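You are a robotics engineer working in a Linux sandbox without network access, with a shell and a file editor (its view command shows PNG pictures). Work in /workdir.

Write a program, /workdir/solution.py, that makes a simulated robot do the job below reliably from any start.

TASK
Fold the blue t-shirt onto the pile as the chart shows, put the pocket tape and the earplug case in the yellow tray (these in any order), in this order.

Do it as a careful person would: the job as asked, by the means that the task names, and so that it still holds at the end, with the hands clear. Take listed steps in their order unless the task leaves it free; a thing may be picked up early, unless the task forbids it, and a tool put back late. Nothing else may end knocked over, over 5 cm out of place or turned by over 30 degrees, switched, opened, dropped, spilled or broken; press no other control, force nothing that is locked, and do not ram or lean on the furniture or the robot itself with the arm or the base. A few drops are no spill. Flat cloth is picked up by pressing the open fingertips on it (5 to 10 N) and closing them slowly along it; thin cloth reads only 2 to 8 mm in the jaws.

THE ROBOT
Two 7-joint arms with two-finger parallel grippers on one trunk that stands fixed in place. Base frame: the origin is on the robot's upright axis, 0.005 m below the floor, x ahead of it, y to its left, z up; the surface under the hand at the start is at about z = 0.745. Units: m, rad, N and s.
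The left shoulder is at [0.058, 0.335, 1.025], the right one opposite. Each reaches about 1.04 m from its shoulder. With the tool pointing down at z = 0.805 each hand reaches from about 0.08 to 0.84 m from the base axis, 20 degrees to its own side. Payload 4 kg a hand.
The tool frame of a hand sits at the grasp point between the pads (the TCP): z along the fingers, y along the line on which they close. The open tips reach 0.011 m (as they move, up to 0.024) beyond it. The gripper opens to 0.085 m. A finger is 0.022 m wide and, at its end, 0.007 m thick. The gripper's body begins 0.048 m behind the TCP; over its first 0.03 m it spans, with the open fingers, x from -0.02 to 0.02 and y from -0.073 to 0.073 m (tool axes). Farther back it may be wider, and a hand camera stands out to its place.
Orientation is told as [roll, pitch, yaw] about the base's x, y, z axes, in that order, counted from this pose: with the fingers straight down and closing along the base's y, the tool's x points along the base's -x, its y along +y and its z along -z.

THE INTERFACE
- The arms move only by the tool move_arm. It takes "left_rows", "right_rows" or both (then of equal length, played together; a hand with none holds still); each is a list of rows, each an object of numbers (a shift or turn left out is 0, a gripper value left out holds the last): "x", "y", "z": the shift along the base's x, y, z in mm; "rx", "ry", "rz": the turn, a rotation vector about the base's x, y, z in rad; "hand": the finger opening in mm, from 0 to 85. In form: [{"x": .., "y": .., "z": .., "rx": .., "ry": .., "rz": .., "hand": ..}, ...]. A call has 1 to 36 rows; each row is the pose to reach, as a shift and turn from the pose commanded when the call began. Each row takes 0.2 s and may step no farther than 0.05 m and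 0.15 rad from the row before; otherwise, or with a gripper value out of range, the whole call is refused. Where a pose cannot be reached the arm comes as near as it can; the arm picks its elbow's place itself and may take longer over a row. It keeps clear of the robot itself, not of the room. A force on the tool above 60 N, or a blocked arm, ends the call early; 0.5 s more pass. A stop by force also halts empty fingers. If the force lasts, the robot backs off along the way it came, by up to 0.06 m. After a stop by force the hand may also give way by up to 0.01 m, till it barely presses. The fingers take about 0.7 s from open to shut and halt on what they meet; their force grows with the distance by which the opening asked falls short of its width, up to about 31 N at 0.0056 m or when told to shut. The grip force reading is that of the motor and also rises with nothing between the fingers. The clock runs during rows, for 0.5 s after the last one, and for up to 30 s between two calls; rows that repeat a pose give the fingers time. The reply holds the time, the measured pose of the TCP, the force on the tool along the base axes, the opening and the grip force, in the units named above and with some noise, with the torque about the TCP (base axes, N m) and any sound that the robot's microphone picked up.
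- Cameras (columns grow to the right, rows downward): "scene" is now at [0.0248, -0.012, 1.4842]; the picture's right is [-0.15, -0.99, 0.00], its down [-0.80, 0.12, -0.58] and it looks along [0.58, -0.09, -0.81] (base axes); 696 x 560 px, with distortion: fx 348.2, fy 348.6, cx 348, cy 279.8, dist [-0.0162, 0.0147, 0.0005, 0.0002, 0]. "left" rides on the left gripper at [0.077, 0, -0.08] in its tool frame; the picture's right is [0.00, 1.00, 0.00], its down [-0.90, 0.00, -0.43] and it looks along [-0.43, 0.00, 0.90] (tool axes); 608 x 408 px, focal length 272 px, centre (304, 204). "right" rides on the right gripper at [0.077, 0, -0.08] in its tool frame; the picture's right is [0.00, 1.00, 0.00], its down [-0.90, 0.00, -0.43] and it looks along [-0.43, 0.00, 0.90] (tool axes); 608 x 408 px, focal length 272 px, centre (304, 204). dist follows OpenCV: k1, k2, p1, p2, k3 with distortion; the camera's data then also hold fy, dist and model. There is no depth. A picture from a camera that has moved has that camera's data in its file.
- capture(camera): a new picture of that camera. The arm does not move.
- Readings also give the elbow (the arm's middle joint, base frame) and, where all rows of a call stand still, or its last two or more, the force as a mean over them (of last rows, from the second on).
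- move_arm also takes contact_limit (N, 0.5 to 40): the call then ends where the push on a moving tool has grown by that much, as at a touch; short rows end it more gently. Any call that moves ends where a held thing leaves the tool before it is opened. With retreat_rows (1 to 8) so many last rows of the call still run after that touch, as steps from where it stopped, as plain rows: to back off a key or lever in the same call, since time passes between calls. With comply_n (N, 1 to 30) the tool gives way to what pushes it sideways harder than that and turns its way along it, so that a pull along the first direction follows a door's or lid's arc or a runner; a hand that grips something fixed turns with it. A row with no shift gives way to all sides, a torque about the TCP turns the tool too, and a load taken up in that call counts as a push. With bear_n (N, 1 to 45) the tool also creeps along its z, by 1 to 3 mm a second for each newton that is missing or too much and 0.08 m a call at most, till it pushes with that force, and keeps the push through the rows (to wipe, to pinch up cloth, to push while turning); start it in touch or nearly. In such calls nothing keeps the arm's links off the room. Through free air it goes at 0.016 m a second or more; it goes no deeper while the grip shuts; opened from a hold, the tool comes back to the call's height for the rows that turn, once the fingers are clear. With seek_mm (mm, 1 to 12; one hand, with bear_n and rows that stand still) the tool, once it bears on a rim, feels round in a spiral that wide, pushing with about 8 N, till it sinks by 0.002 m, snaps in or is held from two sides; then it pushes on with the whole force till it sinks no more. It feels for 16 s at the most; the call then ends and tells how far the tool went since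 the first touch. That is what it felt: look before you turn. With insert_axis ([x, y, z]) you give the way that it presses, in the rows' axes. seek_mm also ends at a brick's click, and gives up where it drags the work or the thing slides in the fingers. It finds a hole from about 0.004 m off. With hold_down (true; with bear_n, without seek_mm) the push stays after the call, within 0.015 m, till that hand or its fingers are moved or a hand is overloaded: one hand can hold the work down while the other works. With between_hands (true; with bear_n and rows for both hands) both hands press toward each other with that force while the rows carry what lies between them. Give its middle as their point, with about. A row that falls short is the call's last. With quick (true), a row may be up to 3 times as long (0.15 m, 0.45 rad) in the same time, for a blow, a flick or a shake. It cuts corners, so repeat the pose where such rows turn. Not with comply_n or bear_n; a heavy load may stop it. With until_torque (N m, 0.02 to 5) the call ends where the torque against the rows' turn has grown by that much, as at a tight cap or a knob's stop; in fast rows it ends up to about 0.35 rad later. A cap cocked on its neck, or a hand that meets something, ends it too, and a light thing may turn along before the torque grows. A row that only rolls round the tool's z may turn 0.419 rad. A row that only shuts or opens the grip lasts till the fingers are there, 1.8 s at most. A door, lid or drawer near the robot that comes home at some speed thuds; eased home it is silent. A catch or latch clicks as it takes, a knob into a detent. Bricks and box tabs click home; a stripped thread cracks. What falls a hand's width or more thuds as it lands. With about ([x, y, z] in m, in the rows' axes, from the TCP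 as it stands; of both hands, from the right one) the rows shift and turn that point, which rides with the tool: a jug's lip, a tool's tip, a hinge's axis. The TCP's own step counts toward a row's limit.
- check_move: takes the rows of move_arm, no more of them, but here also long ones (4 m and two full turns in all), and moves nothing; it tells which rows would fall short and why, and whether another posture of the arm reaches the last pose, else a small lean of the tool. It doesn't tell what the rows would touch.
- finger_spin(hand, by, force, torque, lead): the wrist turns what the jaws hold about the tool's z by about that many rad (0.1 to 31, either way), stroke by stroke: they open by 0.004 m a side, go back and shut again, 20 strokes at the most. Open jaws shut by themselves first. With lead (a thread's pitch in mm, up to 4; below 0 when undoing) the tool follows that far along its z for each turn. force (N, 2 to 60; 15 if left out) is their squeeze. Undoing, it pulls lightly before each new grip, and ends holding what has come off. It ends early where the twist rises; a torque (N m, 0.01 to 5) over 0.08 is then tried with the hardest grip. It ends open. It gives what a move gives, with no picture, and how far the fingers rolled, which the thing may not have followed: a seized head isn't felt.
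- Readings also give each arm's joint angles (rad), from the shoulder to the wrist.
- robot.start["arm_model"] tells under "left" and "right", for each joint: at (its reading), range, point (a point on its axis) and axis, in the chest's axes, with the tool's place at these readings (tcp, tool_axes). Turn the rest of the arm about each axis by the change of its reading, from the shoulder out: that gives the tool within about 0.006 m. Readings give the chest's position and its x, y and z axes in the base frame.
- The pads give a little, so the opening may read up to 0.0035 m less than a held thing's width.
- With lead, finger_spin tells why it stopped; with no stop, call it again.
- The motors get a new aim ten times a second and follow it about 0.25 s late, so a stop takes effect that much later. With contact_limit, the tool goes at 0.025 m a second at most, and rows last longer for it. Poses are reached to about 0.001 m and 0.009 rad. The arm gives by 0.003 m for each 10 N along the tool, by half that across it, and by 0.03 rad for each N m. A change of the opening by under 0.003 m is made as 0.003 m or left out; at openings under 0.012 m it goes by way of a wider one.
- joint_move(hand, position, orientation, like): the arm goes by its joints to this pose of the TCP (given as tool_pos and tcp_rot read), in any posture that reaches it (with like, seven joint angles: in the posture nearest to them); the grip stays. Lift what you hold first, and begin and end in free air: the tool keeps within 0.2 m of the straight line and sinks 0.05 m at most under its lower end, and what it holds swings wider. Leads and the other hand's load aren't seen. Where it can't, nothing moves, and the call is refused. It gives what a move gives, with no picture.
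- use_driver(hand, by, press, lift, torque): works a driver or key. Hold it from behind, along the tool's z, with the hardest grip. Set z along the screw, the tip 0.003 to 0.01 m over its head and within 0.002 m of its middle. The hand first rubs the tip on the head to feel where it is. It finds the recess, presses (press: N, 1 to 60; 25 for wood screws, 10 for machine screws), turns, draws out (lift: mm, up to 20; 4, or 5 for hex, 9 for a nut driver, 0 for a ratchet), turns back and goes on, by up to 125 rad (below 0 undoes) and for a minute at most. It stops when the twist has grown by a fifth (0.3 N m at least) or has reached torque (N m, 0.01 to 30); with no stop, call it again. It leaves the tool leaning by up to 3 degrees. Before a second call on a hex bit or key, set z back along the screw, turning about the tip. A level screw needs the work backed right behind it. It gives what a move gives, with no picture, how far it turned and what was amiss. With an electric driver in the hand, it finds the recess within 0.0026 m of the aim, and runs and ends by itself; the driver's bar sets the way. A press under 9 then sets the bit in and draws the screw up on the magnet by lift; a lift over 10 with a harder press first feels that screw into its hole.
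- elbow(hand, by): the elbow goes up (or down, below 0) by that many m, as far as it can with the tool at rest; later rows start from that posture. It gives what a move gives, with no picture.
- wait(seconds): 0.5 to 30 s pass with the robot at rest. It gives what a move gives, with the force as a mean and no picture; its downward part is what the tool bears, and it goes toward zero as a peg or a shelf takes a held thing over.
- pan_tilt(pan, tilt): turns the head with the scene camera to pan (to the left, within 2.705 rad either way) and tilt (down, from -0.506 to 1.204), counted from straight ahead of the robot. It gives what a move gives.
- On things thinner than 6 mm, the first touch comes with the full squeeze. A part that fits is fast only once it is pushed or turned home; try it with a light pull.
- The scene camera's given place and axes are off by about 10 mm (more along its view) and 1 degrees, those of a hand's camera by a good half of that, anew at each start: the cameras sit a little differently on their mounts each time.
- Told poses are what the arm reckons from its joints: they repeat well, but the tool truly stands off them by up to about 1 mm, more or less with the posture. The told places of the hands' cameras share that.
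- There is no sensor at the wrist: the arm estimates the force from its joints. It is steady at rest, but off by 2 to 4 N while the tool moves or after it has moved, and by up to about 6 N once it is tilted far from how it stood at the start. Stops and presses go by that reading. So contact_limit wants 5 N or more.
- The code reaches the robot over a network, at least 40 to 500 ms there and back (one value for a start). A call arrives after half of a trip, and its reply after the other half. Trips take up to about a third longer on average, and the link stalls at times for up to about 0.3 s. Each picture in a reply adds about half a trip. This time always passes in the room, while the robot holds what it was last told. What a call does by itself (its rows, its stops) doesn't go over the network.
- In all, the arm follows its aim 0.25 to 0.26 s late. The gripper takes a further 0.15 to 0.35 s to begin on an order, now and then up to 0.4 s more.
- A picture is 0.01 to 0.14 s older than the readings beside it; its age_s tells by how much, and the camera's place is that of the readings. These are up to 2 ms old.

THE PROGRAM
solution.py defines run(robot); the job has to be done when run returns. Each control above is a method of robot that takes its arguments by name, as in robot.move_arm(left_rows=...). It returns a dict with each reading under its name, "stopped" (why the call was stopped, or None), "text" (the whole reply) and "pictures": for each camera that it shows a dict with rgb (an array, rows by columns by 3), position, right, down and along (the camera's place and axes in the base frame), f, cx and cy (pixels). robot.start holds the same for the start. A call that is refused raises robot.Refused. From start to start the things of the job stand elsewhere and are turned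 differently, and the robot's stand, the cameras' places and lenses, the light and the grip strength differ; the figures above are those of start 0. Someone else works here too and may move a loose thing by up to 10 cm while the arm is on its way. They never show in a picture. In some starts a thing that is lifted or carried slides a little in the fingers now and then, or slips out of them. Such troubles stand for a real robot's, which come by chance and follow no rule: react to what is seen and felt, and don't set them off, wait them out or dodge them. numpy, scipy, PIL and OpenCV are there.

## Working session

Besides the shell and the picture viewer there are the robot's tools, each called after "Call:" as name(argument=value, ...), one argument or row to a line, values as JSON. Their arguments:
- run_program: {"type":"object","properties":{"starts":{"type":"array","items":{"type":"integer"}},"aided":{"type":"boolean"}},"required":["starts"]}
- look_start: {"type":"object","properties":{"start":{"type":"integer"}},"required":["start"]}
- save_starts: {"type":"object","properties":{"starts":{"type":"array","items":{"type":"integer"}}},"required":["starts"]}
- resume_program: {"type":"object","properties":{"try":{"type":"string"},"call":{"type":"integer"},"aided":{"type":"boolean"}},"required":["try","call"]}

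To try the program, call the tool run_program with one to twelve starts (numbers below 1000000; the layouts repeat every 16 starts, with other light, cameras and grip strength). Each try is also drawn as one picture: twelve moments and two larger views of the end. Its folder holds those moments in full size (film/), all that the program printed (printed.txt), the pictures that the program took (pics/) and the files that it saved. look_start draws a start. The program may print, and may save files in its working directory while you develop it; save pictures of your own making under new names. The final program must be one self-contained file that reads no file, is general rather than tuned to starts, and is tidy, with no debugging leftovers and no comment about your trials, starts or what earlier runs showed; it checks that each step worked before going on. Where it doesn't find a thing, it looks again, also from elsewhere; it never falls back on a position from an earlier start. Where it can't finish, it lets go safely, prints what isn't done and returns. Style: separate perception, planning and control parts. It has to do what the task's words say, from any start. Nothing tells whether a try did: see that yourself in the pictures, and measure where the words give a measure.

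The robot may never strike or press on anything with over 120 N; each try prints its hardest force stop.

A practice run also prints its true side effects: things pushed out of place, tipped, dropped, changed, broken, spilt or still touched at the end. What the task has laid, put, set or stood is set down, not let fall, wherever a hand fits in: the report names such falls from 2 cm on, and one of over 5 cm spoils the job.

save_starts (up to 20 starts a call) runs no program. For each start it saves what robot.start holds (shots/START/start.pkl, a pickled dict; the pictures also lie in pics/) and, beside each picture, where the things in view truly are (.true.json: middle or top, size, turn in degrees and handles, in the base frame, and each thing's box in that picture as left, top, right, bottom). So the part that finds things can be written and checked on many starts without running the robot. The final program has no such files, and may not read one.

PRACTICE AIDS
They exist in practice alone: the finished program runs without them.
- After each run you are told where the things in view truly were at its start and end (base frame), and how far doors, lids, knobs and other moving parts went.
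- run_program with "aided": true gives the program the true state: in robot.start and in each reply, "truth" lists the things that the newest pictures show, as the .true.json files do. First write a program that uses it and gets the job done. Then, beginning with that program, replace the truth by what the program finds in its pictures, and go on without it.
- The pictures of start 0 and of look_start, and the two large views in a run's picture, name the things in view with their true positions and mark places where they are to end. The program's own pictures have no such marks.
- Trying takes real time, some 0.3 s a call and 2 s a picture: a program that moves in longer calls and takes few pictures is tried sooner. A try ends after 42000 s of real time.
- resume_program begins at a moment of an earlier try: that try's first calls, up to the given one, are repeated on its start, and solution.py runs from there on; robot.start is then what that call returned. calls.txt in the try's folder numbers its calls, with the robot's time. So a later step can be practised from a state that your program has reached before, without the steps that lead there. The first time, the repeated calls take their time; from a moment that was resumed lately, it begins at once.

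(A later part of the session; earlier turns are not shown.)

```bash
cd /workdir && cat src/f_job.py
```

```text
# ======================================================================================
# The job: each step looks, plans, acts and checks
# ======================================================================================

class TrayWork:
    """Handles the tray and the two small things, with the left hand."""

    def __init__(self, arms, scene):
        self.arms, self.scene, self.reach = arms, scene, arms.reach["left"]
        self.tray_home = None

    def make_room(self):
        """Sets the tray and the small things behind the lane in which the shirt is folded."""
        scene, table = self.scene, self.scene.table
        behind = scene.lane()[1] + 0.065
        self.slide_tray(table.point(behind + 0.15, 0.085), [hull(scene.shirt.outline)])
        for thing in sorted((TAPE, CASE), key=lambda t: -table.from_front(scene.boxes[t].middle)):
            self.park(thing, behind)

    def park(self, thing, from_front):
        scene, table = self.scene, self.scene.table
        for _ in range(5):
            closing = self.pick_up(thing)
            spot = parking_place(scene.boxes[thing], closing, table, from_front, scene.footprints(thing))
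            self.put_down(thing, spot.middle, table.away, 0.0)
            if np.linalg.norm(scene.locate(thing).middle - spot.middle) < 0.015:
                return
        raise Unfinished(f"the {thing.name} could not be set aside")

    def fill_tray(self):
        """Brings the tray back to its place and lays the two things in it, one at each end."""
        scene = self.scene
        self.arms.rest("right")
        if self.tray_home is not None:
            scene.locate(TAPE)
            scene.locate(CASE)
            self.slide_tray(self.tray_home)
        for _ in range(8):
            tray = scene.locate(TRAY)
            thing = next((t for t in (TAPE, CASE) if not lies_in_tray(scene.locate(t), tray)), None)
            if thing is None:
                return
            along = tray.along * np.sign(tray.along @ scene.table.away)
            self.pick_up(thing)
            self.put_down(thing, tray.middle + along * (0.034 if thing == CASE else -0.034), left_of(along), TRAY_FLOOR)
        raise Unfinished(f"the {thing.name} does not come to lie in the tray")

    def pick_up(self, thing):
        """Grips a thing where it lies; gives the line along which the fingers closed."""
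        arms, scene = self.arms, self.scene
        for _ in range(5):
            box = scene.locate(thing)
            closing = choose_closing(box, scene.footprints(thing))
            size = np.ptp(box.corners() @ closing)
            grip = Pose(at_height(box.middle, scene.ground + 0.005 - tip_shortening(size)),
                        self.reach.heading_along(box.middle, left_of(closing)), min(OPEN, size + 0.02))
            arms.travel({"left": grip.moved(up=0.05, opening=OPEN)})
            close = find_thing(arms.view("left"), thing, scene.ground, box.middle, 0.1, tolerance=0.6)
            if not close or np.linalg.norm(close.middle - box.middle) > 0.008:
                continue
            grip = grip.moved(closing * ((close.middle - box.middle) @ closing))
            if arms.follow({"left": [grip.moved(up=0.04), grip]}, step=0.005, contact_limit=8):
                arms.set_opening("left", size - 0.012)
                if arms.width("left") > size - 0.009:
                    return closing
                arms.set_opening("left", grip.opening)
        raise Unfinished(f"the {thing.name} could not be gripped")

    def put_down(self, thing, place, closing, floor):
        """Carries the held thing low to a place and sets it down; if that is blocked, back where it was."""
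        arms = self.arms
        start, opening = arms.pose["left"], arms.width("left") + 0.014
        end = replace(start, tip=at_height(place, start.tip[2] + floor),
                      heading=self.reach.heading_along(place, left_of(closing)))
        carried = start.tip[2] + TRAY.height + 0.009
        for goal in (end, start):
            path = [replace(pose, tip=at_height(pose.tip, carried)) for pose in (arms.pose["left"], goal)]
            if not arms.follow({"left": path}, step=0.03):
                break
            arms.follow({"left": [goal.moved(up=-0.002)]}, step=0.004, contact_limit=6)
            if arms.tip("left")[2] < goal.tip[2] + 0.014:
                break
        arms.set_opening("left", opening)
        self.scene.boxes[thing] = replace(self.scene.boxes[thing], middle=arms.tip("left")[:2])

    def slide_tray(self, target, cloth=()):
        """Slides the tray by its wall to a place, round the other things."""
        arms, scene = self.arms, self.scene
        for _ in range(6):
            tray = scene.locate(TRAY)
            if np.linalg.norm(tray.middle - target) < 0.012:
                return
            route = sliding_route(tray, target, scene.table, [*scene.footprints(TRAY), *cloth])
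            grip = tray_grip(self.reach, tray, route, scene.ground)
            arms.travel({"left": grip.moved(up=0.03)})
            if not arms.follow({"left": [grip]}, step=0.005, contact_limit=8):
                continue
            arms.set_opening("left", 0.0)
            if TRAY_WALL / 3 < arms.width("left") < TRAY_WALL * 2:
                if self.tray_home is None:
                    self.tray_home = tray.middle
                held = arms.pose["left"]
                path = [held.moved(place - tray.middle, 0.002) for place in [tray.middle] + route]
                arms.follow({"left": path + [held.moved(target - tray.middle)]}, step=0.02)
                scene.boxes[TRAY] = replace(tray, middle=tray.middle + (arms.tip("left") - held.tip)[:2])
            arms.set_opening("left", grip.opening)
        raise Unfinished("the tray could not be moved")


class ShirtWork:
    """Folds the shirt as the chart shows and turns it over onto the pile, with both hands."""

    def __init__(self, arms, scene):
        self.arms, self.scene = arms, scene
        self.pile_home = None

    def fold_near_side(self):
        """The near side goes in; on the way the shirt is drawn toward the robot, into the lane."""
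        scene, flat = self.scene, self.scene.shirt
        remaining = flat.sides[1] - (flat.neck() + flat.sides.mean()) / 2 + scene.pile.width / 2 - SAG

        def prepare():
            shirt = scene.shirt
            ends = np.array([shirt.point(along, shirt.sides[1] - remaining) for along in (shirt.bottom, shirt.top)])
            return scene.table.from_front(ends).min() - scene.lane()[0]
        self.fold(NEAR_FOLD, remaining, prepare)

    def fold_far_side(self):
        def prepare():
            self.slide_shirt(margin=0.135, leftmost=0.29, plies=1)
            return 0.0
        self.fold(FAR_FOLD, self.scene.pile.width + 0.006, prepare)

    def fold_hem_up(self):
        """The shirt goes left for the left hand to reach its hem, then right for the right one to reach its collar."""
        scene, strip = self.scene, self.scene.shirt

        def prepare():
            self.slide_shirt(margin=0.003, leftmost=0.39, plies=2)
            return scene.shirt.collar()[1] - 0.25
        self.fold(HEM_FOLD, strip.top - (strip.bottom + strip.shoulders() - HEM_SETBACK) / 2, prepare)

    def fold(self, fold, remaining, prepare):
        """Folds an edge in till so much of the shirt remains; a corner left behind is fetched again.

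        `prepare` brings the edge within reach and tells how far to draw the shirt by it."""
        scene, edge = self.scene, fold.edge
        for _ in range(5):
            hands = hands_needed(scene.shirt, edge, remaining)
            if not hands:
                if abs(scene.shirt.edge(*edge.outward) - crease_of(scene.shirt, edge, remaining)) > 0.04:
                    break
                return
            draw = max(0.0, prepare()) if len(hands) == 2 else 0.0
            shirt = scene.shirt
            normal, crease = shirt.point(*edge.outward), crease_of(shirt, edge, remaining) + draw
            self.carry_over(fold, hands, normal, crease, normal * draw)
            middle = shirt.middle() + normal * (crease - remaining / 2 - shirt.middle() @ normal)
            scene.measure_shirt(middle, 2 * edge.plies)
        raise Unfinished(f"the {edge.name} could not be folded")

    def carry_over(self, fold, hands, normal, crease, draw):
        """One try at taking an edge, drawing the shirt by it and laying it beyond the crease."""
        arms = self.arms
        bites, starts = self.pinch(fold.edge, hands)
        if not bites:
            return
        heights = {h: self.scene.ground + fold.landing_plies[h] * PLY for h in hands}
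        paths = {h: fold_path(arms.reach[h], starts[h].moved(draw), normal, crease, heights[h] + PLY, fold.roundness)
                 for h in hands}
        if not self.lift(bites, starts, {h: paths[h][fold.drawn_at] for h in hands}, draw):
            return
        paths = {h: path[fold.drawn_at + 1:] for h, path in paths.items()}
        if fold.edge is HEM:
            arms.move({h: path[:-2] for h, path in paths.items()}, step=0.04)
            shifts = self.aim_hem({h: mirrored(bites[h].corner + draw, normal) + 2 * crease * normal for h in hands})
            paths = {h: [pose.moved(shifts[h]) for pose in path[-2:]] for h, path in paths.items()}
        arms.move(paths, step=0.04)
        self.release(bites, {h: mirrored(bites[h].outward, normal) for h in hands}, heights)

    def aim_hem(self, planned):
        """Looks at the shoulders past the carried hem; tells how far each of its corners has to shift."""
        shirt, wanted = self.scene.shirt, dict(planned)
        for hand, corner in planned.items():
            expected = corner + shirt.up * HEM_SETBACK
            outline = self.scene.close_outline(hand, corner, 2)
            shoulder = corner_near(outline, expected, shirt.point(0.7, HEM.corners[hand][1]), 0.05)
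            if shoulder is not None:
                wanted[hand] = corner + shoulder - expected
        return landing_corrections(planned, wanted, shirt.up)

    def pinch(self, edge, hands):
        """Takes the corners of an edge; gives the bites and the poses in which they shut, or nothing."""
        arms, scene = self.arms, self.scene
        wanted = {h: choose_bite(arms.reach[h], scene.shirt, edge, h, scene.ground) for h in hands}
        above = {h: wanted[h].open_pose(arms.reach[h], scene.ground).moved(up=0.06, opening=OPEN) for h in hands}
        if edge.crossed_arms and len(hands) == 2:
            arms.travel({"right": above["right"]}, WIDE_SWIVEL)
            arms.travel({"left": above["left"]})
        else:
            arms.travel(above)
        held, starts = {}, {}
        for deeper in (0.0, 0.008, 0.016):
            depth = min(edge.depth + deeper, SHOULDERS.depth)
            bites = {h: scene.refit(h, replace(wanted[h], depth=depth)) for h in hands if h not in held}
            poses = {h: bite and bite.open_pose(arms.reach[h], scene.ground) for h, bite in bites.items()}
            if not all(poses.values()):
                break
            starts.update(self.scoop(bites, poses))
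            missed = {h: bite for h, bite in bites.items() if not bite.fills(arms.width(h))}
            held.update({h: bite for h, bite in bites.items() if h not in missed})
            if not missed:
                return held, starts
            self.lay_back(missed, starts)
            arms.move({h: [above[h]] for h in missed})
        if held:
            self.lay_back(held, starts)
        return None, None

    def scoop(self, bites, poses):
        """Presses the open fingertips down, shuts them along the table and lifts a little."""
        arms = self.arms
        arms.move({h: [pose.moved(up=up) for up in (0.04, 0.02, 0.01, 0.0)] for h, pose in poses.items()})
        arms.press(bites, 7)
        arms.move({h: bite.closing_path(arms.pose[h]) for h, bite in bites.items()}, bear_n=7)
        shut = {hand: arms.pose[hand] for hand in bites}
        arms.squeeze(bites)
        arms.follow({h: [pose.moved(up=0.015)] for h, pose in shut.items()}, step=0.008)
        arms.squeeze(bites)
        return shut

    def lift(self, bites, starts, goals, draw):
        """Raises the gripped edge and draws the shirt along; if a corner slips, lays it back and tells so."""
        arms = self.arms
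        arrived = arms.follow({h: [goal.moved(-draw), goal] for h, goal in goals.items()}, step=0.035)
        if arrived and all(bite.fills(arms.width(h) * 1.4) for h, bite in bites.items()):
            return True
        hand = next(iter(bites))
        share = np.clip((arms.tip(hand) - starts[hand].tip)[:2] @ draw / (draw @ draw + 1e-9), 0, 1)
        self.lay_back(bites, {h: start.moved(draw * share) for h, start in starts.items()})
        return False

    def lay_back(self, bites, starts):
        self.arms.move({h: [starts[h].moved(up=bite.plies * PLY)] for h, bite in bites.items()}, step=0.02)
        self.release(bites, {h: bite.outward for h, bite in bites.items()},
                     {h: self.scene.ground + bite.plies * PLY for h, bite in bites.items()})

    def release(self, bites, directions, heights):
        arms = self.arms
        arms.move({h: smoothing_path(arms.reach[h], arms.pose[h], directions[h], bite, heights[h])
                   for h, bite in bites.items()}, step=0.02)

    def slide_shirt(self, margin, leftmost, plies):
        """Draws the shirt left by its collar till that is at y = `leftmost`, or `margin` from the table's end."""
        scene, table = self.scene, self.scene.table
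        for tolerance in (0.015, 0.02, 0.03, 0.04):
            shirt = scene.shirt
            distance = min(table.from_left(shirt.collar()) - margin, leftmost - shirt.collar()[1])
            if distance < tolerance:
                return
            spot = shirt.point(shirt.top - 0.045, (shirt.neck() + centroid(shirt.outline) @ shirt.right) / 2)
            self.arms.drag("left", spot, scene.ground + PLY, table.left * distance, 0.06, force=6)
            scene.measure_shirt(shirt.middle() + table.left * distance, plies)
        raise Unfinished("the shirt does not slide")

    def draw_pile_near(self):
        """Slides the pile next to the folded shirt, where both hands reach it."""
        scene, table = self.scene, self.scene.table
        self.arms.rest("left")
        self.pile_home = pile = scene.measure_pile(scene.pile.middle())
        beside, front = table.from_left(scene.shirt.outline).max() + 0.06, max(0.01, scene.lane()[0] - 0.025)
        for tolerance in (0.025, 0.025, 0.035, 0.05):
            shift = table.left * (table.from_left(pile.outline).min() - beside)
            shift -= table.away * (table.from_front(pile.outline).min() - front)
            if np.linalg.norm(shift) < tolerance:
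                return
            self.arms.drag("right", pile.middle() + unit(shift) * 0.07, scene.pile_top + 0.002, shift, OPEN, force=8)
            pile = scene.measure_pile(pile.middle() + shift)
        raise Unfinished("the pile does not slide")

    def turn_onto_pile(self):
        arms, scene, pile = self.arms, self.scene, self.scene.pile
        for _ in range(3):
            bites, starts = self.pinch(SHOULDERS, HANDS)
            if bites:
                paths = {h: turn_over_path(starts[h], scene.shirt, pile, scene.pile_top) for h in HANDS}
                if self.lift(bites, starts, {h: paths[h][0] for h in HANDS}, np.zeros(2)):
                    arms.move({h: paths[h][1:] for h in HANDS}, step=0.035)
                    self.smooth_on_pile(bites, pile)
                    return self.check_stack(pile)
            scene.measure_shirt(scene.shirt.middle(), 4)
        raise Unfinished("the folded shirt could not be lifted")

    def smooth_on_pile(self, bites, pile):
        """Lets go of the shoulders, strokes them out to the corners, and then the collar between them."""
        arms, top = self.arms, self.scene.pile_top
        outward = {h: unit(pile.point(1, side)) for h, side in zip(HANDS, (-0.12, 0.12))}
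        self.release(bites, outward, dict.fromkeys(HANDS, top + 4 * PLY))
        arms.rest("left")
        start, *stroke = collar_stroke(arms.reach["right"], pile, top)
        arms.travel({"right": start})
        arms.move({"right": stroke}, step=0.012)

    def check_stack(self, pile):
        """The shirt has to show its print and to add next to nothing to the pile's outline."""
        stack = self.scene.measure_pile(pile.middle(), 4)
        if max(stack.length - pile.length, stack.width - pile.width) > 0.025:
            raise Unfinished("the shirt does not lie square on the pile")
        if not shows_print(self.arms.view("right"), stack, self.scene.pile_top + 4 * PLY):
            raise Unfinished("the shirt does not lie print up")

    def push_pile_back(self):
        """Pushes the pile to where it stood, stretch by stretch, looking at it after each."""
        arms, scene, home = self.arms, self.scene, self.pile_home
        if home is None:
            return
        arms.rest("left")
        middle = scene.pile.middle()
        for tolerance in (0.02,) * 5 + (0.03, 0.04, 0.04):
            pile = scene.measure_pile(middle, 4)
            if np.linalg.norm(home.middle() - pile.middle()) < tolerance and pile.up @ home.up > np.cos(0.4):
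                return
            (start, *push), pushed = plan_push(arms.reach["right"], pile, home, scene.ground)
            arms.travel({"right": start.moved(up=0.08)})
            if arms.follow({"right": [start]}, step=0.005, contact_limit=8):
                arms.follow({"right": push}, step=0.018)
                middle = pushed
        raise Unfinished("the pile is not back in its place")


def attempt(aim, steps, arms, scene):
    """Runs steps in turn; if one fails, sets down what is held and says what is not done."""
    try:
        for step in steps:
            step()
        return True
    except (Unfinished, arms.robot.Refused) as trouble:
        print(f"Not done: {aim}: {trouble}.")
        arms.let_go(scene.ground)
        return False


def run(robot):
    arms = Arms(robot)
    scene = Scene(arms)
    tray, shirt = TrayWork(arms, scene), ShirtWork(arms, scene)
    folding = [tray.make_room, shirt.fold_near_side, shirt.fold_far_side, shirt.fold_hem_up,
               shirt.draw_pile_near, shirt.turn_onto_pile]
    if attempt("folding the shirt and filling the tray", [scene.survey], arms, scene):
        attempt("folding the shirt onto the pile", folding, arms, scene)
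        attempt("putting the pile back", [shirt.push_pile_back], arms, scene)
        attempt("putting the tape and the case in the tray", [tray.fill_tray], arms, scene)
    attempt("taking the hands clear", [lambda: arms.rest(*HANDS)], arms, scene)
```

```bash
cd /workdir && cat src/b_perception.py
```

```text
# ======================================================================================
# Perception: from pictures to outlines and places in the base frame
# ======================================================================================

WORK_MIDDLE, WORK_RADIUS = vec(0.7, -0.25), 0.8
CAMERA_IN_TOOL = vec(0.077, 0.0, -0.08)
CAMERA_AXES_IN_TOOL = np.array([[0, 1, 0], [-0.9021, 0, -0.4316], [-0.4316, 0, 0.9021]])


@dataclass
class Mount:
    """How a hand camera sits off its told place, and the pixels of the open fingertips."""
    shift: np.ndarray
    roll: float
    tips: np.ndarray


def match_edges(image, edges, search):
    """The shift in pixels that best lays some straight edges on those of an image."""
    slope_x, slope_y = cv2.Sobel(image, -1, 1, 0), cv2.Sobel(image, -1, 0, 1)
    score, zoom = 0, 4
    for edge in edges:
        normal = left_of(unit(edge[-1] - edge[0]))
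        slope = (slope_x * normal[0] + slope_y * normal[1]).astype(np.float32)
        patches = [cv2.getRectSubPix(slope, (2 * search + 1,) * 2, p.tolist()) for p in edge]
        score = score + np.log(np.linalg.norm(np.mean(patches, axis=0), axis=-1) + 0.05)
    score = cv2.resize(score, None, fx=zoom, fy=zoom, interpolation=cv2.INTER_CUBIC)
    row, column = np.unravel_index(score.argmax(), score.shape)
    return (vec(column, row) + 0.5) / zoom - 0.5 - search


def find_mount(picture):
    """Calibrates a hand camera on the edges of the wide open fingertips in its picture."""
    face, inner, outer, tip = 0.010, 0.0425, 0.0505, 0.0097
    ends = [((face, inner + 0.001, tip), (face, outer - 0.001, tip)),
            ((face - 0.001, inner, tip), (face - 0.013, inner, tip)),
            ((face, outer, tip - 0.001), (face, outer, tip - 0.010)),
            ((-face, inner, tip - 0.003), (-face, inner, tip - 0.020))]
    edges = np.array([[np.linspace(a, b, 12) * vec(1, side, 1) for a, b in ends] for side in (-1, 1)])

    def pixels(points, error):
        ray = (points - CAMERA_IN_TOOL - error[:3]) @ CAMERA_AXES_IN_TOOL.T @ turn(UP * error[3])
        return ray[..., :2] / ray[..., 2:] * picture["f"] + vec(picture["cx"], picture["cy"]) - 0.5

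    middles, error = edges.mean(axis=(1, 2)), np.zeros(4)
    for blur, search in ((2.5, 45), (1.5, 20), (1.0, 5)):
        image = cv2.GaussianBlur(np.log(picture["rgb"].astype(np.float32) + 12), (0, 0), blur)
        found = pixels(middles, error) + [match_edges(image, finger, search) for finger in pixels(edges, error)]
        error = least_squares(lambda e: (pixels(middles, e) - found).ravel(), error).x
    return Mount(error[:3], error[3], pixels(edges[:, 0, 0], error))


class View:
    """One picture with the geometry of its camera."""

    def __init__(self, picture, mount=None):
        self.rgb = cv2.GaussianBlur(picture["rgb"].astype(np.float32), (0, 0), 0.6)
        self.place = vec(*picture["position"])
        self.axes = np.array([picture["right"], picture["down"], picture["along"]], float)
        self.focal = vec(picture["f"], picture.get("fy", picture["f"]))
        self.centre = vec(picture["cx"], picture["cy"]) - 0.5
        self.distortion = picture.get("dist", np.zeros(5))
        self.mount = mount
        if mount:
            self.place = self.place + self.axes.T @ CAMERA_AXES_IN_TOOL @ mount.shift
            self.axes = turn(UP * mount.roll).T @ self.axes

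    def colours(self, points):
        """The colours at a grid of points, and which of the points are in sight."""
        ray = (points - self.place) @ self.axes.T
        depth = np.maximum(ray[..., 2], 0.01)
        x, y = np.clip(ray[..., 0] / depth, -2, 2), np.clip(ray[..., 1] / depth, -2, 2)
        k1, k2, p1, p2, k3 = self.distortion
        r2 = x * x + y * y
        gain = 1 + r2 * (k1 + r2 * (k2 + r2 * k3))
        u = (x * gain + 2 * p1 * x * y + p2 * (r2 + 2 * x * x)) * self.focal[0] + self.centre[0]
        v = (y * gain + 2 * p2 * x * y + p1 * (r2 + 2 * y * y)) * self.focal[1] + self.centre[1]
        rows, columns = self.rgb.shape[:2]
        seen = (ray[..., 2] > 0.01) & (u > 0) & (u < columns - 1) & (v > 0) & (v < rows - 1)
        if self.mount:
            (u1, v1), (u2, v2) = self.mount.tips
            seen &= (v < min(v1, v2) - 6) | ((u > u1 + 15) & (u < u2 - 15))
        return cv2.remap(self.rgb, u.astype(np.float32), v.astype(np.float32), cv2.INTER_LINEAR), seen


def excess(first, second):
    return (first - second) / (first + second + 12)


def is_blue(r, g, b):
    return (excess(b, r) > 0.17) & (excess(b, g) > 0.07)


def is_red(r, g, b):
    return (excess(r, g) > 0.27) & (excess(g, b) < 0.25)


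def is_green(r, g, b):
    return (excess(g, r) > 0.17) & (excess(g, b) > 0.07)


def is_yellow(r, g, b):
    return (excess(g, b) > 0.25) & (excess(r, g) > -0.03)


def find_outlines(views, colour, height, middle, radius, cell):
    """Outlines of the patches of a colour on a level plane, largest first.

    Each cell of the plane is taken from the view that sees it most steeply."""
    steps = np.arange(-radius, radius, cell)
    grid = at_height(np.stack(np.meshgrid(steps, steps), axis=-1) + middle, height)
    mask, best = np.zeros(grid.shape[:2], bool), np.zeros(grid.shape[:2])
    for view in views:
        rgb, seen = view.colours(grid)
        steepness = seen * (view.place[2] - height) / np.linalg.norm(grid - view.place, axis=-1)
        mask = np.where(steepness > best, colour(*np.moveaxis(rgb, -1, 0)), mask)
        best = np.maximum(best, steepness)
    mask = cv2.medianBlur(mask.astype(np.uint8), 3)
    contours = cv2.findContours(mask, cv2.RETR_EXTERNAL, cv2.CHAIN_APPROX_NONE)[0]
    return sorted((c[:, 0] * cell - radius + middle for c in contours if len(c) > 8), key=area, reverse=True)


def in_sight(views, points, height):
    """Whether each of the points shows in at least one of the views."""
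    return np.any([view.colours(at_height(points[None], height))[1] for view in views], axis=0).all()


def area(outline):
    return cv2.contourArea(outline.astype(np.float32))


def centroid(outline):
    moments = cv2.moments((outline * 1000).astype(np.float32))
    return vec(moments["m10"], moments["m01"]) / moments["m00"] / 1000


def distance_to(outline, point):
    """How far a point lies outside an outline; below zero inside."""
    return -cv2.pointPolygonTest(outline.astype(np.float32), point.tolist(), True)


def hull(*point_sets):
    return cv2.convexHull(np.vstack(point_sets).astype(np.float32))[:, 0].astype(float)


def farthest(outline, direction):
    """The point where an outline reaches farthest in a direction."""
    reach = outline @ unit(direction)
    return outline[reach > reach.max() - 0.001].mean(axis=0)


def corner_near(outline, place, direction, within):
    """The corner of an outline that points in a direction and lies near a place, or None."""
    near = outline[np.linalg.norm(outline - place, axis=1) < within]
    return farthest(near, direction) if len(near) >= 20 else None


def square_directions(outline):
    """The four directions along which most of an outline runs."""
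    cell = np.median(np.abs(np.diff(outline, axis=0)).max(axis=1))
    chords = np.roll(outline, int(0.08 / cell), axis=0) - outline
    angles = np.arctan2(chords[:, 1], chords[:, 0])
    trials = np.arange(0, np.pi / 2, 0.002)
    votes = np.exp(-0.5 * (wrap(angles - trials[:, None], np.pi / 2) / 0.05) ** 2).sum(axis=1)
    return [toward(trials[votes.argmax()] + k * np.pi / 2) for k in range(4)]


class Garment:
    """The outline of a flat or folded shirt; `up` points to its collar, `right` across it."""

    def __init__(self, outline, collar_side=None):
        self.outline = outline
        directions = square_directions(outline)
        if collar_side is None:
            self.up = -max(directions, key=self.straight_length)
        else:
            self.up = max(directions, key=lambda d: d @ collar_side)
        self.right = -left_of(self.up)
        along = outline @ self.up
        self.top = along.max()
        self.bottom = np.median(along[along < along.min() + 0.03])
        self.length = self.top - self.bottom
        self.sides = self.sides_between(self.bottom + 0.03, self.bottom + 0.28)
        self.width = self.sides[1] - self.sides[0]

    def straight_length(self, direction):
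        """How much of the outline lies along its very end in this direction."""
        reach = self.outline @ direction
        return np.mean(reach > np.percentile(reach, 99) - 0.008)

    def sides_between(self, low, high):
        """Where the two side edges run in a stretch of the length."""
        along, across = self.outline @ self.up, self.outline @ self.right
        bands = [across[np.abs(along - at) < 0.005] for at in np.arange(low, high, 0.01)]
        return np.median([(band.min(), band.max()) for band in bands if len(band)], axis=0)

    def point(self, along, across):
        return self.up * along + self.right * across

    def edge(self, along, across):
        """How far the shirt reaches in one of its four directions."""
        return {(1, 0): self.top, (-1, 0): -self.bottom, (0, 1): self.sides[1], (0, -1): -self.sides[0]}[along, across]

    def shoulders(self):
        """Where along the shirt the two corners beside the collar lie."""
        return np.mean([farthest(self.outline, self.point(0.7, side)) for side in (-1, 1)], axis=0) @ self.up

    def neck(self):
        """Where across the shirt the middle between the two points of the collar lies."""
        points = [farthest(self.outline, self.up + side * 0.25 * self.right) for side in (-1, 1)]
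        return np.mean(points, axis=0) @ self.right

    def collar(self):
        return self.point(self.top, self.neck())

    def middle(self):
        return self.point((self.top + self.bottom) / 2, self.sides.mean())

    def bottom_middle(self):
        return self.point(self.bottom, self.sides.mean())


def find_flat_shirt(view, ground):
    """The blue patch that is as large as a spread shirt, or None."""
    outlines = find_outlines([view], is_blue, ground, WORK_MIDDLE, WORK_RADIUS, 0.004)
    return Garment(outlines[0]) if outlines and area(outlines[0]) > 0.2 else None


def find_pile_middle(view, height, shirt):
    """The middle of a broad blue patch beside the shirt, or None."""
    for outline in find_outlines([view], is_blue, height, WORK_MIDDLE, WORK_RADIUS, 0.004):
        if area(outline) > 0.03 and box_around(outline).width > 0.14:
            if distance_to(shirt.outline, centroid(outline)) > 0.03:
                return centroid(outline)
    return None


def shows_print(view, garment, height):
    """Whether a folded shirt has its print, which is not blue, on top."""
    along, across = np.meshgrid(np.linspace(-0.12, 0.06, 60), np.linspace(-0.08, 0.08, 60))
    rgb, _ = view.colours(at_height(garment.middle() + garment.point(along[..., None], across[..., None]), height))
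    return is_blue(*np.moveaxis(rgb, -1, 0)).mean() < 0.92


@dataclass
class Box:
    """The footprint of a rigid thing; `along` is the direction of its longer side."""
    middle: np.ndarray
    along: np.ndarray
    length: float
    width: float

    def corners(self):
        a, b = self.along * self.length / 2, left_of(self.along) * self.width / 2
        return self.middle + np.array([a + b, a - b, -a - b, b - a])


def box_around(outline):
    middle, (a, b), degrees = cv2.minAreaRect((outline * 1000).astype(np.float32))
    along = toward(np.radians(degrees if a > b else degrees + 90))
    return Box(vec(*middle) / 1000, along, max(a, b) / 1000, min(a, b) / 1000)


@dataclass(frozen=True)
class Thing:
    name: str
    colour: object
    length: float
    width: float
    height: float
    outline_height: float


TAPE = Thing("pocket tape", is_red, 0.055, 0.050, 0.026, 0.017)
CASE = Thing("earplug case", is_green, 0.046, 0.034, 0.020, 0.013)
TRAY = Thing("yellow tray", is_yellow, 0.160, 0.130, 0.030, 0.030)
TRAY_WALL, TRAY_FLOOR = 0.005, 0.004


def find_thing(view, thing, ground, middle, radius, tolerance=0.25):
    """The footprint of the patch that has a thing's colour and about its size, or None."""
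    outlines = find_outlines([view], thing.colour, ground + thing.outline_height, middle, radius, radius / 250)
    for box in map(box_around, outlines):
        if max(abs(box.length / thing.length - 1), abs(box.width / thing.width - 1)) < tolerance:
            return box
    return None


def lies_in_tray(box, tray):
    return all(distance_to(tray.corners(), corner) < 0.002 for corner in box.corners())


def find_table_edge(view, height, start, outward, span=0.09, search=0.35):
    """The point where the bright top ends, going outward from a point on it."""
    steps, offsets = np.arange(0, search, 0.002), np.linspace(-span, span, 40)
    drops = []
    for skew in np.arange(-0.15, 0.15, 0.01):
        line = offsets[:, None] * (left_of(outward) + skew * outward)
        rgb, seen = view.colours(at_height(start + steps[:, None, None] * outward + line, height))
        slope = ndimage.gaussian_filter1d(np.log(rgb[..., 0] + 10), 1.5, axis=0, order=1)
        drops.append(np.percentile(-slope * ndimage.minimum_filter1d(seen, 13, axis=0), 25, axis=1))
    drops = np.max(drops, axis=0)
    if drops.max() < 0.03:
        return None
    first = np.argmax(drops > max(0.03, 0.3 * drops.max()))
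    return start + outward * steps[first + drops[first:first + 6].argmax()]


@dataclass
class Table:
    """The near left corner of the top, and the directions away from the robot and to its left."""
    corner: np.ndarray
    away: np.ndarray
    left: np.ndarray

    def from_front(self, points):
        return (points - self.corner) @ self.away

    def from_left(self, points):
        return (self.corner - points) @ self.left

    def point(self, from_front, from_left):
        return self.corner + self.away * from_front - self.left * from_left


def find_front_edge(view, height, shirt):
    """The point of the table's front edge that lies below a view, or None."""
    return find_table_edge(view, height, shirt.point(view.place[:2] @ shirt.up, shirt.sides[0] - 0.02), -shirt.right)


def find_table(left_view, right_view, height, shirt):
    """The table from two views above its front edge, or None."""
    front, other = (find_front_edge(view, height, shirt) for view in (left_view, right_view))
    if front is None or other is None:
        return None
    left = unit(front - other)
    away = -left_of(left)
    side = find_table_edge(left_view, height, front + away * 0.11 + left * (shirt.top + 0.05 - front @ shirt.up), left)
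    return None if side is None else Table(front + left * ((side - front) @ left), away, left)
```

```bash
cd /workdir && cat src/d_control.py src/e_scene.py; cat dev/build.py; cat dev/h_film.py dev/h_scan.py; ls dev
```

```text
# ======================================================================================
# Control: moving the hands, touching and looking
# ======================================================================================

POINTING_DOWN = np.diag([-1.0, 1.0, -1.0])
ROWS_PER_CALL = 36
SWIVEL, WIDE_SWIVEL = 0.6, 1.4
CLEAR_HEIGHT = NOMINAL_GROUND + 0.105


class Arms:
    """Drives the robot through poses and keeps its latest readings."""

    def __init__(self, robot):
        self.robot = robot
        self.reading = start = robot.start
        self.reach = {h: Reach(start["arm_model"][h], vec(*start["chest position"])) for h in HANDS}
        self.mount = {h: find_mount(start["pictures"][h]) for h in HANDS}
        self.pose = {h: Pose(self.tip(h), bearing(self.frame(h)[1][:, 0])) for h in HANDS}

    def frame(self, hand):
        axes = Rotation.from_euler("xyz", self.reading[hand + "_tcp_rot"]).as_matrix() @ POINTING_DOWN
        return vec(*self.reading[hand + "_tool_pos"]), axes

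    def tip(self, hand):
        tcp, axes = self.frame(hand)
        return tcp + axes[:, 2] * TIP_BEYOND_TCP

    def width(self, hand):
        return self.reading[hand + "_width"]

    def view(self, camera):
        return View(self.robot.capture(camera=camera)["pictures"][camera], self.mount.get(camera))

    def turn_head(self, pan):
        self.reading = self.robot.pan_tilt(pan=pan, tilt=0.95)

    def swing_to(self, hand, pose, swivel=SWIVEL):
        """Goes by the joints to a pose in free air; tells whether there was a way."""
        reach = self.reach[hand]
        tcp, axes = reach.tool_frame(pose)
        angles = Rotation.from_matrix(axes @ POINTING_DOWN).as_euler("xyz")
        try:
            self.reading = self.robot.joint_move(hand=hand, position=tcp.tolist(), orientation=angles.tolist(),
                                                 like=reach.posture(pose, swivel).tolist())
        except self.robot.Refused:
            return False
        self.pose[hand] = replace(pose, tip=self.tip(hand), opening=self.pose[hand].opening)
        return not self.reading["stopped"]

    def posture_error(self, hand, swivel):
        wanted = self.reach[hand].posture(self.pose[hand], swivel)
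        return np.abs(wanted - self.reading[hand + "_joint angles"]).max()

    def play(self, rows, **options):
        """Runs rows of poses till a call stops or falls short; gives the rows that are left."""
        while rows:
            part, hands = rows[:ROWS_PER_CALL], list(rows[0])
            shifts = {hand + "_rows": [self.row(hand, poses[hand]) for poses in part] for hand in hands}
            self.reading = self.robot.move_arm(**shifts, **options)
            misses = [max(np.linalg.norm(poses[h].tip - self.tip(h)) for h in hands) for poses in part]
            arrived = not self.reading["stopped"] and misses[-1] < (0.03 if "bear_n" in options else 0.012)
            reached = len(part) - 1 - (0 if arrived else int(np.argmin(misses[::-1])))
            self.pose.update({hand: replace(part[reached][hand], tip=self.tip(hand)) for hand in hands})
            if not arrived:
                return rows[reached:]
            rows = rows[ROWS_PER_CALL:]
        return []

    def follow(self, paths, step=0.045, **options):
        """Moves hands together through their poses; tells whether they got to the end."""
        return not self.play(self.subdivided(paths, step), **options)

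    def move(self, paths, step=0.045, **options):
        """Moves hands to the end of their paths, even if one loses what it holds on the way."""
        rows = self.subdivided(paths, step)
        for _ in range(3):
            rows = self.play(rows, **options)
            if not rows:
                return
            if "left the tool" not in (self.reading["stopped"] or ""):
                break
        raise Unfinished(f"a move fell short ({self.reading['stopped'] or 'out of reach'})")

    def subdivided(self, paths, step):
        """The paths cut into rows that neither step nor turn too far."""
        rows, last = [], {hand: self.pose[hand] for hand in paths}
        for goals in zip(*paths.values()):
            goals = {hand: self.unwound(hand, last[hand], goal) for hand, goal in zip(paths, goals)}
            count = 1
            while True:
                part = [{h: last[h].blend(goals[h], k / count) for h in paths} for k in range(count + 1)]
                stride = max(self.stride(h, [poses[h] for poses in part], step) for h in paths)
                if stride <= 1:
                    break
                count = max(count + 1, int(count * stride))
            rows, last = rows + part[1:], goals
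        return rows

    def unwound(self, hand, last, goal):
        """The goal with its heading counted on from the last one, not passing the wrist's stop."""
        swing = wrap(goal.heading - last.heading)
        if abs(swing) > 1.2:
            before, after = (self.reach[hand].bearing_of(pose.tip) for pose in (last, goal))
            swing = after + wrap(goal.heading - after) - before - wrap(last.heading - before)
        return replace(goal, heading=last.heading + swing)

    def stride(self, hand, poses, step):
        frames = [self.reach[hand].tool_frame(pose) for pose in poses]
        return max(max(np.linalg.norm(b[0] - a[0]) / step, np.linalg.norm(turn_between(a[1], b[1])) / 0.125)
                   for a, b in zip(frames, frames[1:]))

    def row(self, hand, pose):
        (tcp, axes), (goal, goal_axes) = self.frame(hand), self.reach[hand].tool_frame(pose)
        values = [*(goal - tcp) * 1000, *turn_between(axes, goal_axes), pose.opening * 1000]
        return dict(zip(("x", "y", "z", "rx", "ry", "rz", "hand"), map(float, values)))

    def travel(self, goals, swivel=SWIVEL):
        """Takes empty hands to their goals, over all that is on the table and with the elbows outward."""
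        def raised(pose):
            return pose.moved(up=max(0.0, CLEAR_HEIGHT - pose.tip[2]))
        arrived = self.follow({h: [raised(self.pose[h]), raised(goal)] for h, goal in goals.items()})
        astray = [h for h in goals if not arrived or self.posture_error(h, swivel) > 0.6]
        for _ in range(2):
            astray = [h for h in astray if not self.swing_to(h, raised(goals[h]), swivel)]
        for hand in astray:
            if not arrived or self.posture_error(hand, swivel) > 1.5:
                self.start_afresh(hand, raised(goals[hand]), swivel)
        if not arrived or any(goal.tip[2] < CLEAR_HEIGHT for goal in goals.values()):
            self.move({hand: [raised(goal), goal] for hand, goal in goals.items()})

    def start_afresh(self, hand, goal, swivel):
        """Unwinds a twisted arm at its rest pose and comes from there."""
        rest = self.reach[hand].rest_pose()
        self.follow({hand: [rest]})
        self.swing_to(hand, rest)
        self.follow({hand: [goal]})
        self.swing_to(hand, goal, swivel)

    def rest(self, *hands):
        self.travel({hand: self.reach[hand].rest_pose() for hand in hands})

    def feel_down(self, hand, spot, height):
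        """The height of the surface at a spot, felt with the shut fingertips near the height expected."""
        start = Pose(at_height(spot, height + 0.04), 0.0, 0.0)
        self.travel({hand: start})
        if self.follow({hand: [start.moved(up=-0.085)]}, step=0.004, contact_limit=6):
            raise Unfinished("there is no surface where one was seen")
        return self.tip(hand)[2]

    def press(self, hands, force):
        """Bears down with the fingertips till what is under them gives no more."""
        for _ in range(4):
            before = {hand: self.pose[hand] for hand in hands}
            self.move({hand: [pose] * 3 for hand, pose in before.items()}, bear_n=force)
            if all(pose.tip[2] - self.tip(hand)[2] < 0.0035 for hand, pose in before.items()):
                return

    def drag(self, hand, spot, height, shift, opening, force):
        """Slides cloth along by pressing two fingertips on it."""
        reach = self.reach[hand]
        pose = Pose(at_height(spot, height), reach.heading_along(spot, shift), opening)
        self.travel({hand: reach.resting(pose, height + 0.002)})
        self.press([hand], force)
        self.move({hand: [self.pose[hand].moved(shift)]}, step=0.018, bear_n=force)

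    def squeeze(self, hands):
        """Shuts the fingers anew till they grip hard: on soft cloth they may halt early."""
        for eased in (0.0035, 0.0065, 0.0035):
            weak = [hand for hand in hands if self.reading[hand + "_grip_force"] < 15]
            if weak:
                self.follow({h: [replace(self.pose[h], opening=gap) for gap in (eased, 0.0)] for h in weak})

    def set_opening(self, hand, opening):
        self.follow({hand: [replace(self.pose[hand], opening=opening)] * 2})

    def let_go(self, ground):
        """Lowers what the hands hold till it rests, and opens them."""
        hands = [h for h in HANDS if self.reading[h + "_grip_force"] > 3 and self.width(h) > LEAST_GRIP[1]]
        if hands:
            lowered = {h: [self.reach[h].resting(self.pose[h], ground + 0.005)] for h in hands}
            self.follow(lowered, step=0.01, contact_limit=6)
        for hand in hands:
            self.set_opening(hand, min(OPEN, self.width(hand) + 0.025))



# ======================================================================================
# Looking about: where to hold the cameras, and what is known of the table
# ======================================================================================

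PILE_GUESS = 0.04


class Scene:
    """The latest knowledge of the table and of the things on it."""

    def __init__(self, arms):
        self.arms = arms
        self.ground = NOMINAL_GROUND
        self.table = self.shirt = self.pile = self.pile_top = None
        self.boxes = {}

    def look(self, height, lean, **places):
        """Views from the named hands, each with its camera this high over its place."""
        self.arms.travel({h: viewing_pose(at_height(xy, self.ground + height), lean) for h, xy in places.items()})
        return [self.arms.view(hand) for hand in places]

    def wide_views(self):
        """Views of the table from one place after another."""
        for hand in HANDS:
            yield from self.look(0.48, 0.4, **{hand: self.arms.reach[hand].shoulder[:2] + vec(0.45, -0.1)})
        self.arms.rest(*HANDS)
        for pan in (0.3, -0.6, -0.15):
            self.arms.turn_head(pan)
            yield self.arms.view("scene")

    def search(self, name, find, views=()):
        """What `find` makes of the first view that shows it; after the given views it takes new ones."""
        for view in chain(views, self.wide_views()):
            found = find(view)
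            if found is not None:
                return found
        raise Unfinished(f"the {name} is not to be seen")

    def survey(self):
        """Finds the shirt, the table, the pile and the small things, and feels the two heights."""
        arms = self.arms
        for hand in HANDS:
            arms.swing_to(hand, arms.reach[hand].rest_pose())
        overview = arms.view("scene")
        rough = self.search("spread shirt", lambda view: find_flat_shirt(view, self.ground), [overview])
        if rough.up[1] < 0.7:
            raise Unfinished("the shirt does not lie with its collar to the left")
        self.feel_ground(rough)
        views = self.measure_table_and_shirt(rough)

        self.pile_top = self.ground + PILE_GUESS
        middle = self.search("pile", lambda view: find_pile_middle(view, self.pile_top, self.shirt), views[1:])
        pile = self.measure_pile(middle)
        self.pile_top = arms.feel_down("right", pile.middle() - pile.up * 0.06, self.pile_top + 0.01)
        self.measure_pile(pile.middle())
        arms.rest("right")
        for thing in (TAPE, CASE, TRAY):
            self.locate(thing, [views[0], overview])

    def feel_ground(self, rough):
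        """Touches the bare table between its front edge and the shirt's body."""
        for height, along in ((0.4, 0.2), (0.47, 0.1), (0.33, 0.25)):
            view, = self.look(height, 0.2, right=rough.point(rough.bottom + along, rough.sides[0] - 0.075))
            edge = find_front_edge(view, self.ground, rough)
            if edge is not None:
                self.ground = self.arms.feel_down("right", edge + rough.right * 0.06, self.ground)
                return
        raise Unfinished("the table's edge is not to be seen")

    def measure_table_and_shirt(self, rough):
        """Measures both from four views; gives the two that were taken over the front edge."""
        middle = rough.middle()
        ends = {"left": middle + rough.up * 0.24, "right": middle - rough.up * 0.22}
        for height, back in ((0.46, 0.3), (0.5, 0.36), (0.42, 0.25)):
            near = self.look(height, 0.3, **{h: ends[h] - vec(back, 0) for h in HANDS})
            far = self.look(0.44, 0.75, **{h: ends[h] - vec(0.04, 0) for h in HANDS})
            self.shirt = Garment(self.cloth_outline(near + far, self.ground + PLY, middle))
            self.table = find_table(*near, self.ground, self.shirt)
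            if self.table:
                return near
        raise Unfinished("the table's corner is not to be seen")

    def cloth_outline(self, views, height, inside, radius=0.6, cell=0.002):
        """The outline of the cloth at or nearest to a point."""
        outlines = [o for o in find_outlines(views, is_blue, height, inside, radius, cell) if area(o) > 0.002]
        if not outlines:
            raise Unfinished("there is no cloth where it should lie")
        return min(outlines, key=lambda outline: distance_to(outline, inside))

    def measure_shirt(self, middle, plies):
        """Measures the shirt from above, and also from farther out if it reaches out of sight."""
        up, height, views = self.shirt.up, self.ground + plies * PLY * 0.7, []
        for lean in (0.3, 0.7):
            views += self.look(0.46, lean, left=middle + up * 0.2, right=middle - up * 0.2 - vec(0.04, 0))
            self.shirt = Garment(self.cloth_outline(views, height, middle), up)
            if in_sight(views, self.shirt.outline + vec(0.01, 0), height):
                break
        return self.shirt

    def measure_pile(self, middle, plies=0):
        """The outline of the pile, with so many plies of the shirt on it."""
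        views = self.look(0.5, 0.4, right=middle - vec(0.05, 0))
        outline = self.cloth_outline(views, self.pile_top + (plies - 2) * PLY, middle, 0.35, 0.0015)
        self.pile = Garment(outline, self.pile.up if self.pile else self.table.away)
        return self.pile

    def close_outline(self, hand, place, plies):
        """The cloth's outline round a place, as the hand that hovers there sees it."""
        return self.cloth_outline([self.arms.view(hand)], self.ground + plies * PLY * 0.7, place, 0.12, 0.0007)

    def refit(self, hand, bite):
        return bite.fitted(self.close_outline(hand, bite.anchor, bite.plies), 0.05)

    def locate(self, thing, views=()):
        """Looks at a thing from above, and searches for it if it is not where it was."""
        def find_roughly(view):
            return find_thing(view, thing, self.ground, self.table.point(0.35, 0.3), 0.45, tolerance=0.6)
        for tolerance in (0.25, 0.25, 0.6, 0.6):
            guess = self.boxes.pop(thing, None) or self.search(thing.name, find_roughly, views)
            view, = self.look(0.3, 0.2, left=guess.middle)
            box, views = find_thing(view, thing, self.ground, guess.middle, 0.25, tolerance), ()
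            if box:
                self.boxes[thing] = box
                if np.linalg.norm(box.middle - guess.middle) < 0.05:
                    return box
        raise Unfinished(f"the {thing.name} is not to be seen")

    def footprints(self, without):
        return [box.corners() for thing, box in self.boxes.items() if thing != without]

    def lane(self):
        """From how far to how far behind the front edge the folded shirt is to lie."""
        front = max(0.015, 0.355 - self.table.point(0, 0.7)[0])
        return front, front + self.pile.width

"""build.py final | dev FIRST LAST [state.pkl,state.pkl|-] [hook.py ...]   (FIRST is taken from the state's name if one is given)"""
import sys,glob,base64,zlib,re
src=''.join(open(f).read() for f in sorted(glob.glob('/workdir/src/*.py')))
if sys.argv[1]=='dev':
    st=[]
    if len(sys.argv)>4 and sys.argv[4]!='-':
        for f in sys.argv[4].split(','):
            f,=glob.glob(f); print(f)
            st.append((int(re.search(r'state(\d+)',f)[1]),base64.b64encode(zlib.compress(open(f,'rb').read())).decode()))
    src+=open('/workdir/dev/wrap.py').read()+f'\nFIRST,LAST={sys.argv[2]},{sys.argv[3]}\nSTATE={st!r}\n'
    for f in sys.argv[5:]: src+=open(f).read()
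compile(src,'solution.py','exec'); open('/workdir/solution.py','w').write(src)
def hook(job,spy):
    def shot(name,cams=('left','right')):
        tag=spy.tag; spy.tag='f'+tag[1:]+name; film(job,spy,cams); spy.tag=tag
        t=spy.truth.get('blue t-shirt')
        if t and name=='land': spy.say('LAND',tag,t['own_corners'],t['neck'])
    scoop,release=ShirtWork.scoop,ShirtWork.release
    def s(self,*a):
        r=scoop(self,*a); shot('scoop'); return r
    def rel(self,*a):
        if spy.tag in('s4','s6'): shot('land')
        return release(self,*a)
    ShirtWork.scoop,ShirtWork.release=s,rel
    variant(job,spy,int(round(spy.start['left_tool_pos'][0]*1e4+spy.start['right_tool_pos'][1]*1e4)))
def variant(job,spy,k): pass
def scan(job,spy,hand,mid,z):
    tag=spy.tag; spy.k+=1; spy.tag=f'h{spy.k}'
    for d in ((0,0),(0.07,0.02),(-0.01,0.075),(-0.03,-0.05)):
        job.arms.travel({hand:viewing_pose(at_height(mid+d+vec(-0.03,0),z+0.34),lean=0.4)}); job.arms.view(hand)
    spy.tag=tag; spy.say('SCAN',spy.k,mid,z)
def after(job,spy,i):
    if i==6: scan(job,spy,'right',job.scene.pile.middle(),job.scene.pile_top)
base.py
build.py
clear.py
collar.py
common.py
e1.py
e2.py
e3.py
geo.py
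h_film.py
h_g2.py
h_grip.py
h_scan.py
h_x.py
kin.py
lg.py
lib.py
mont.py
pinches.py
rep.py
stack.py
stage.py
sub.py
tips.py
vis.py
whole.py
wrap.py
```

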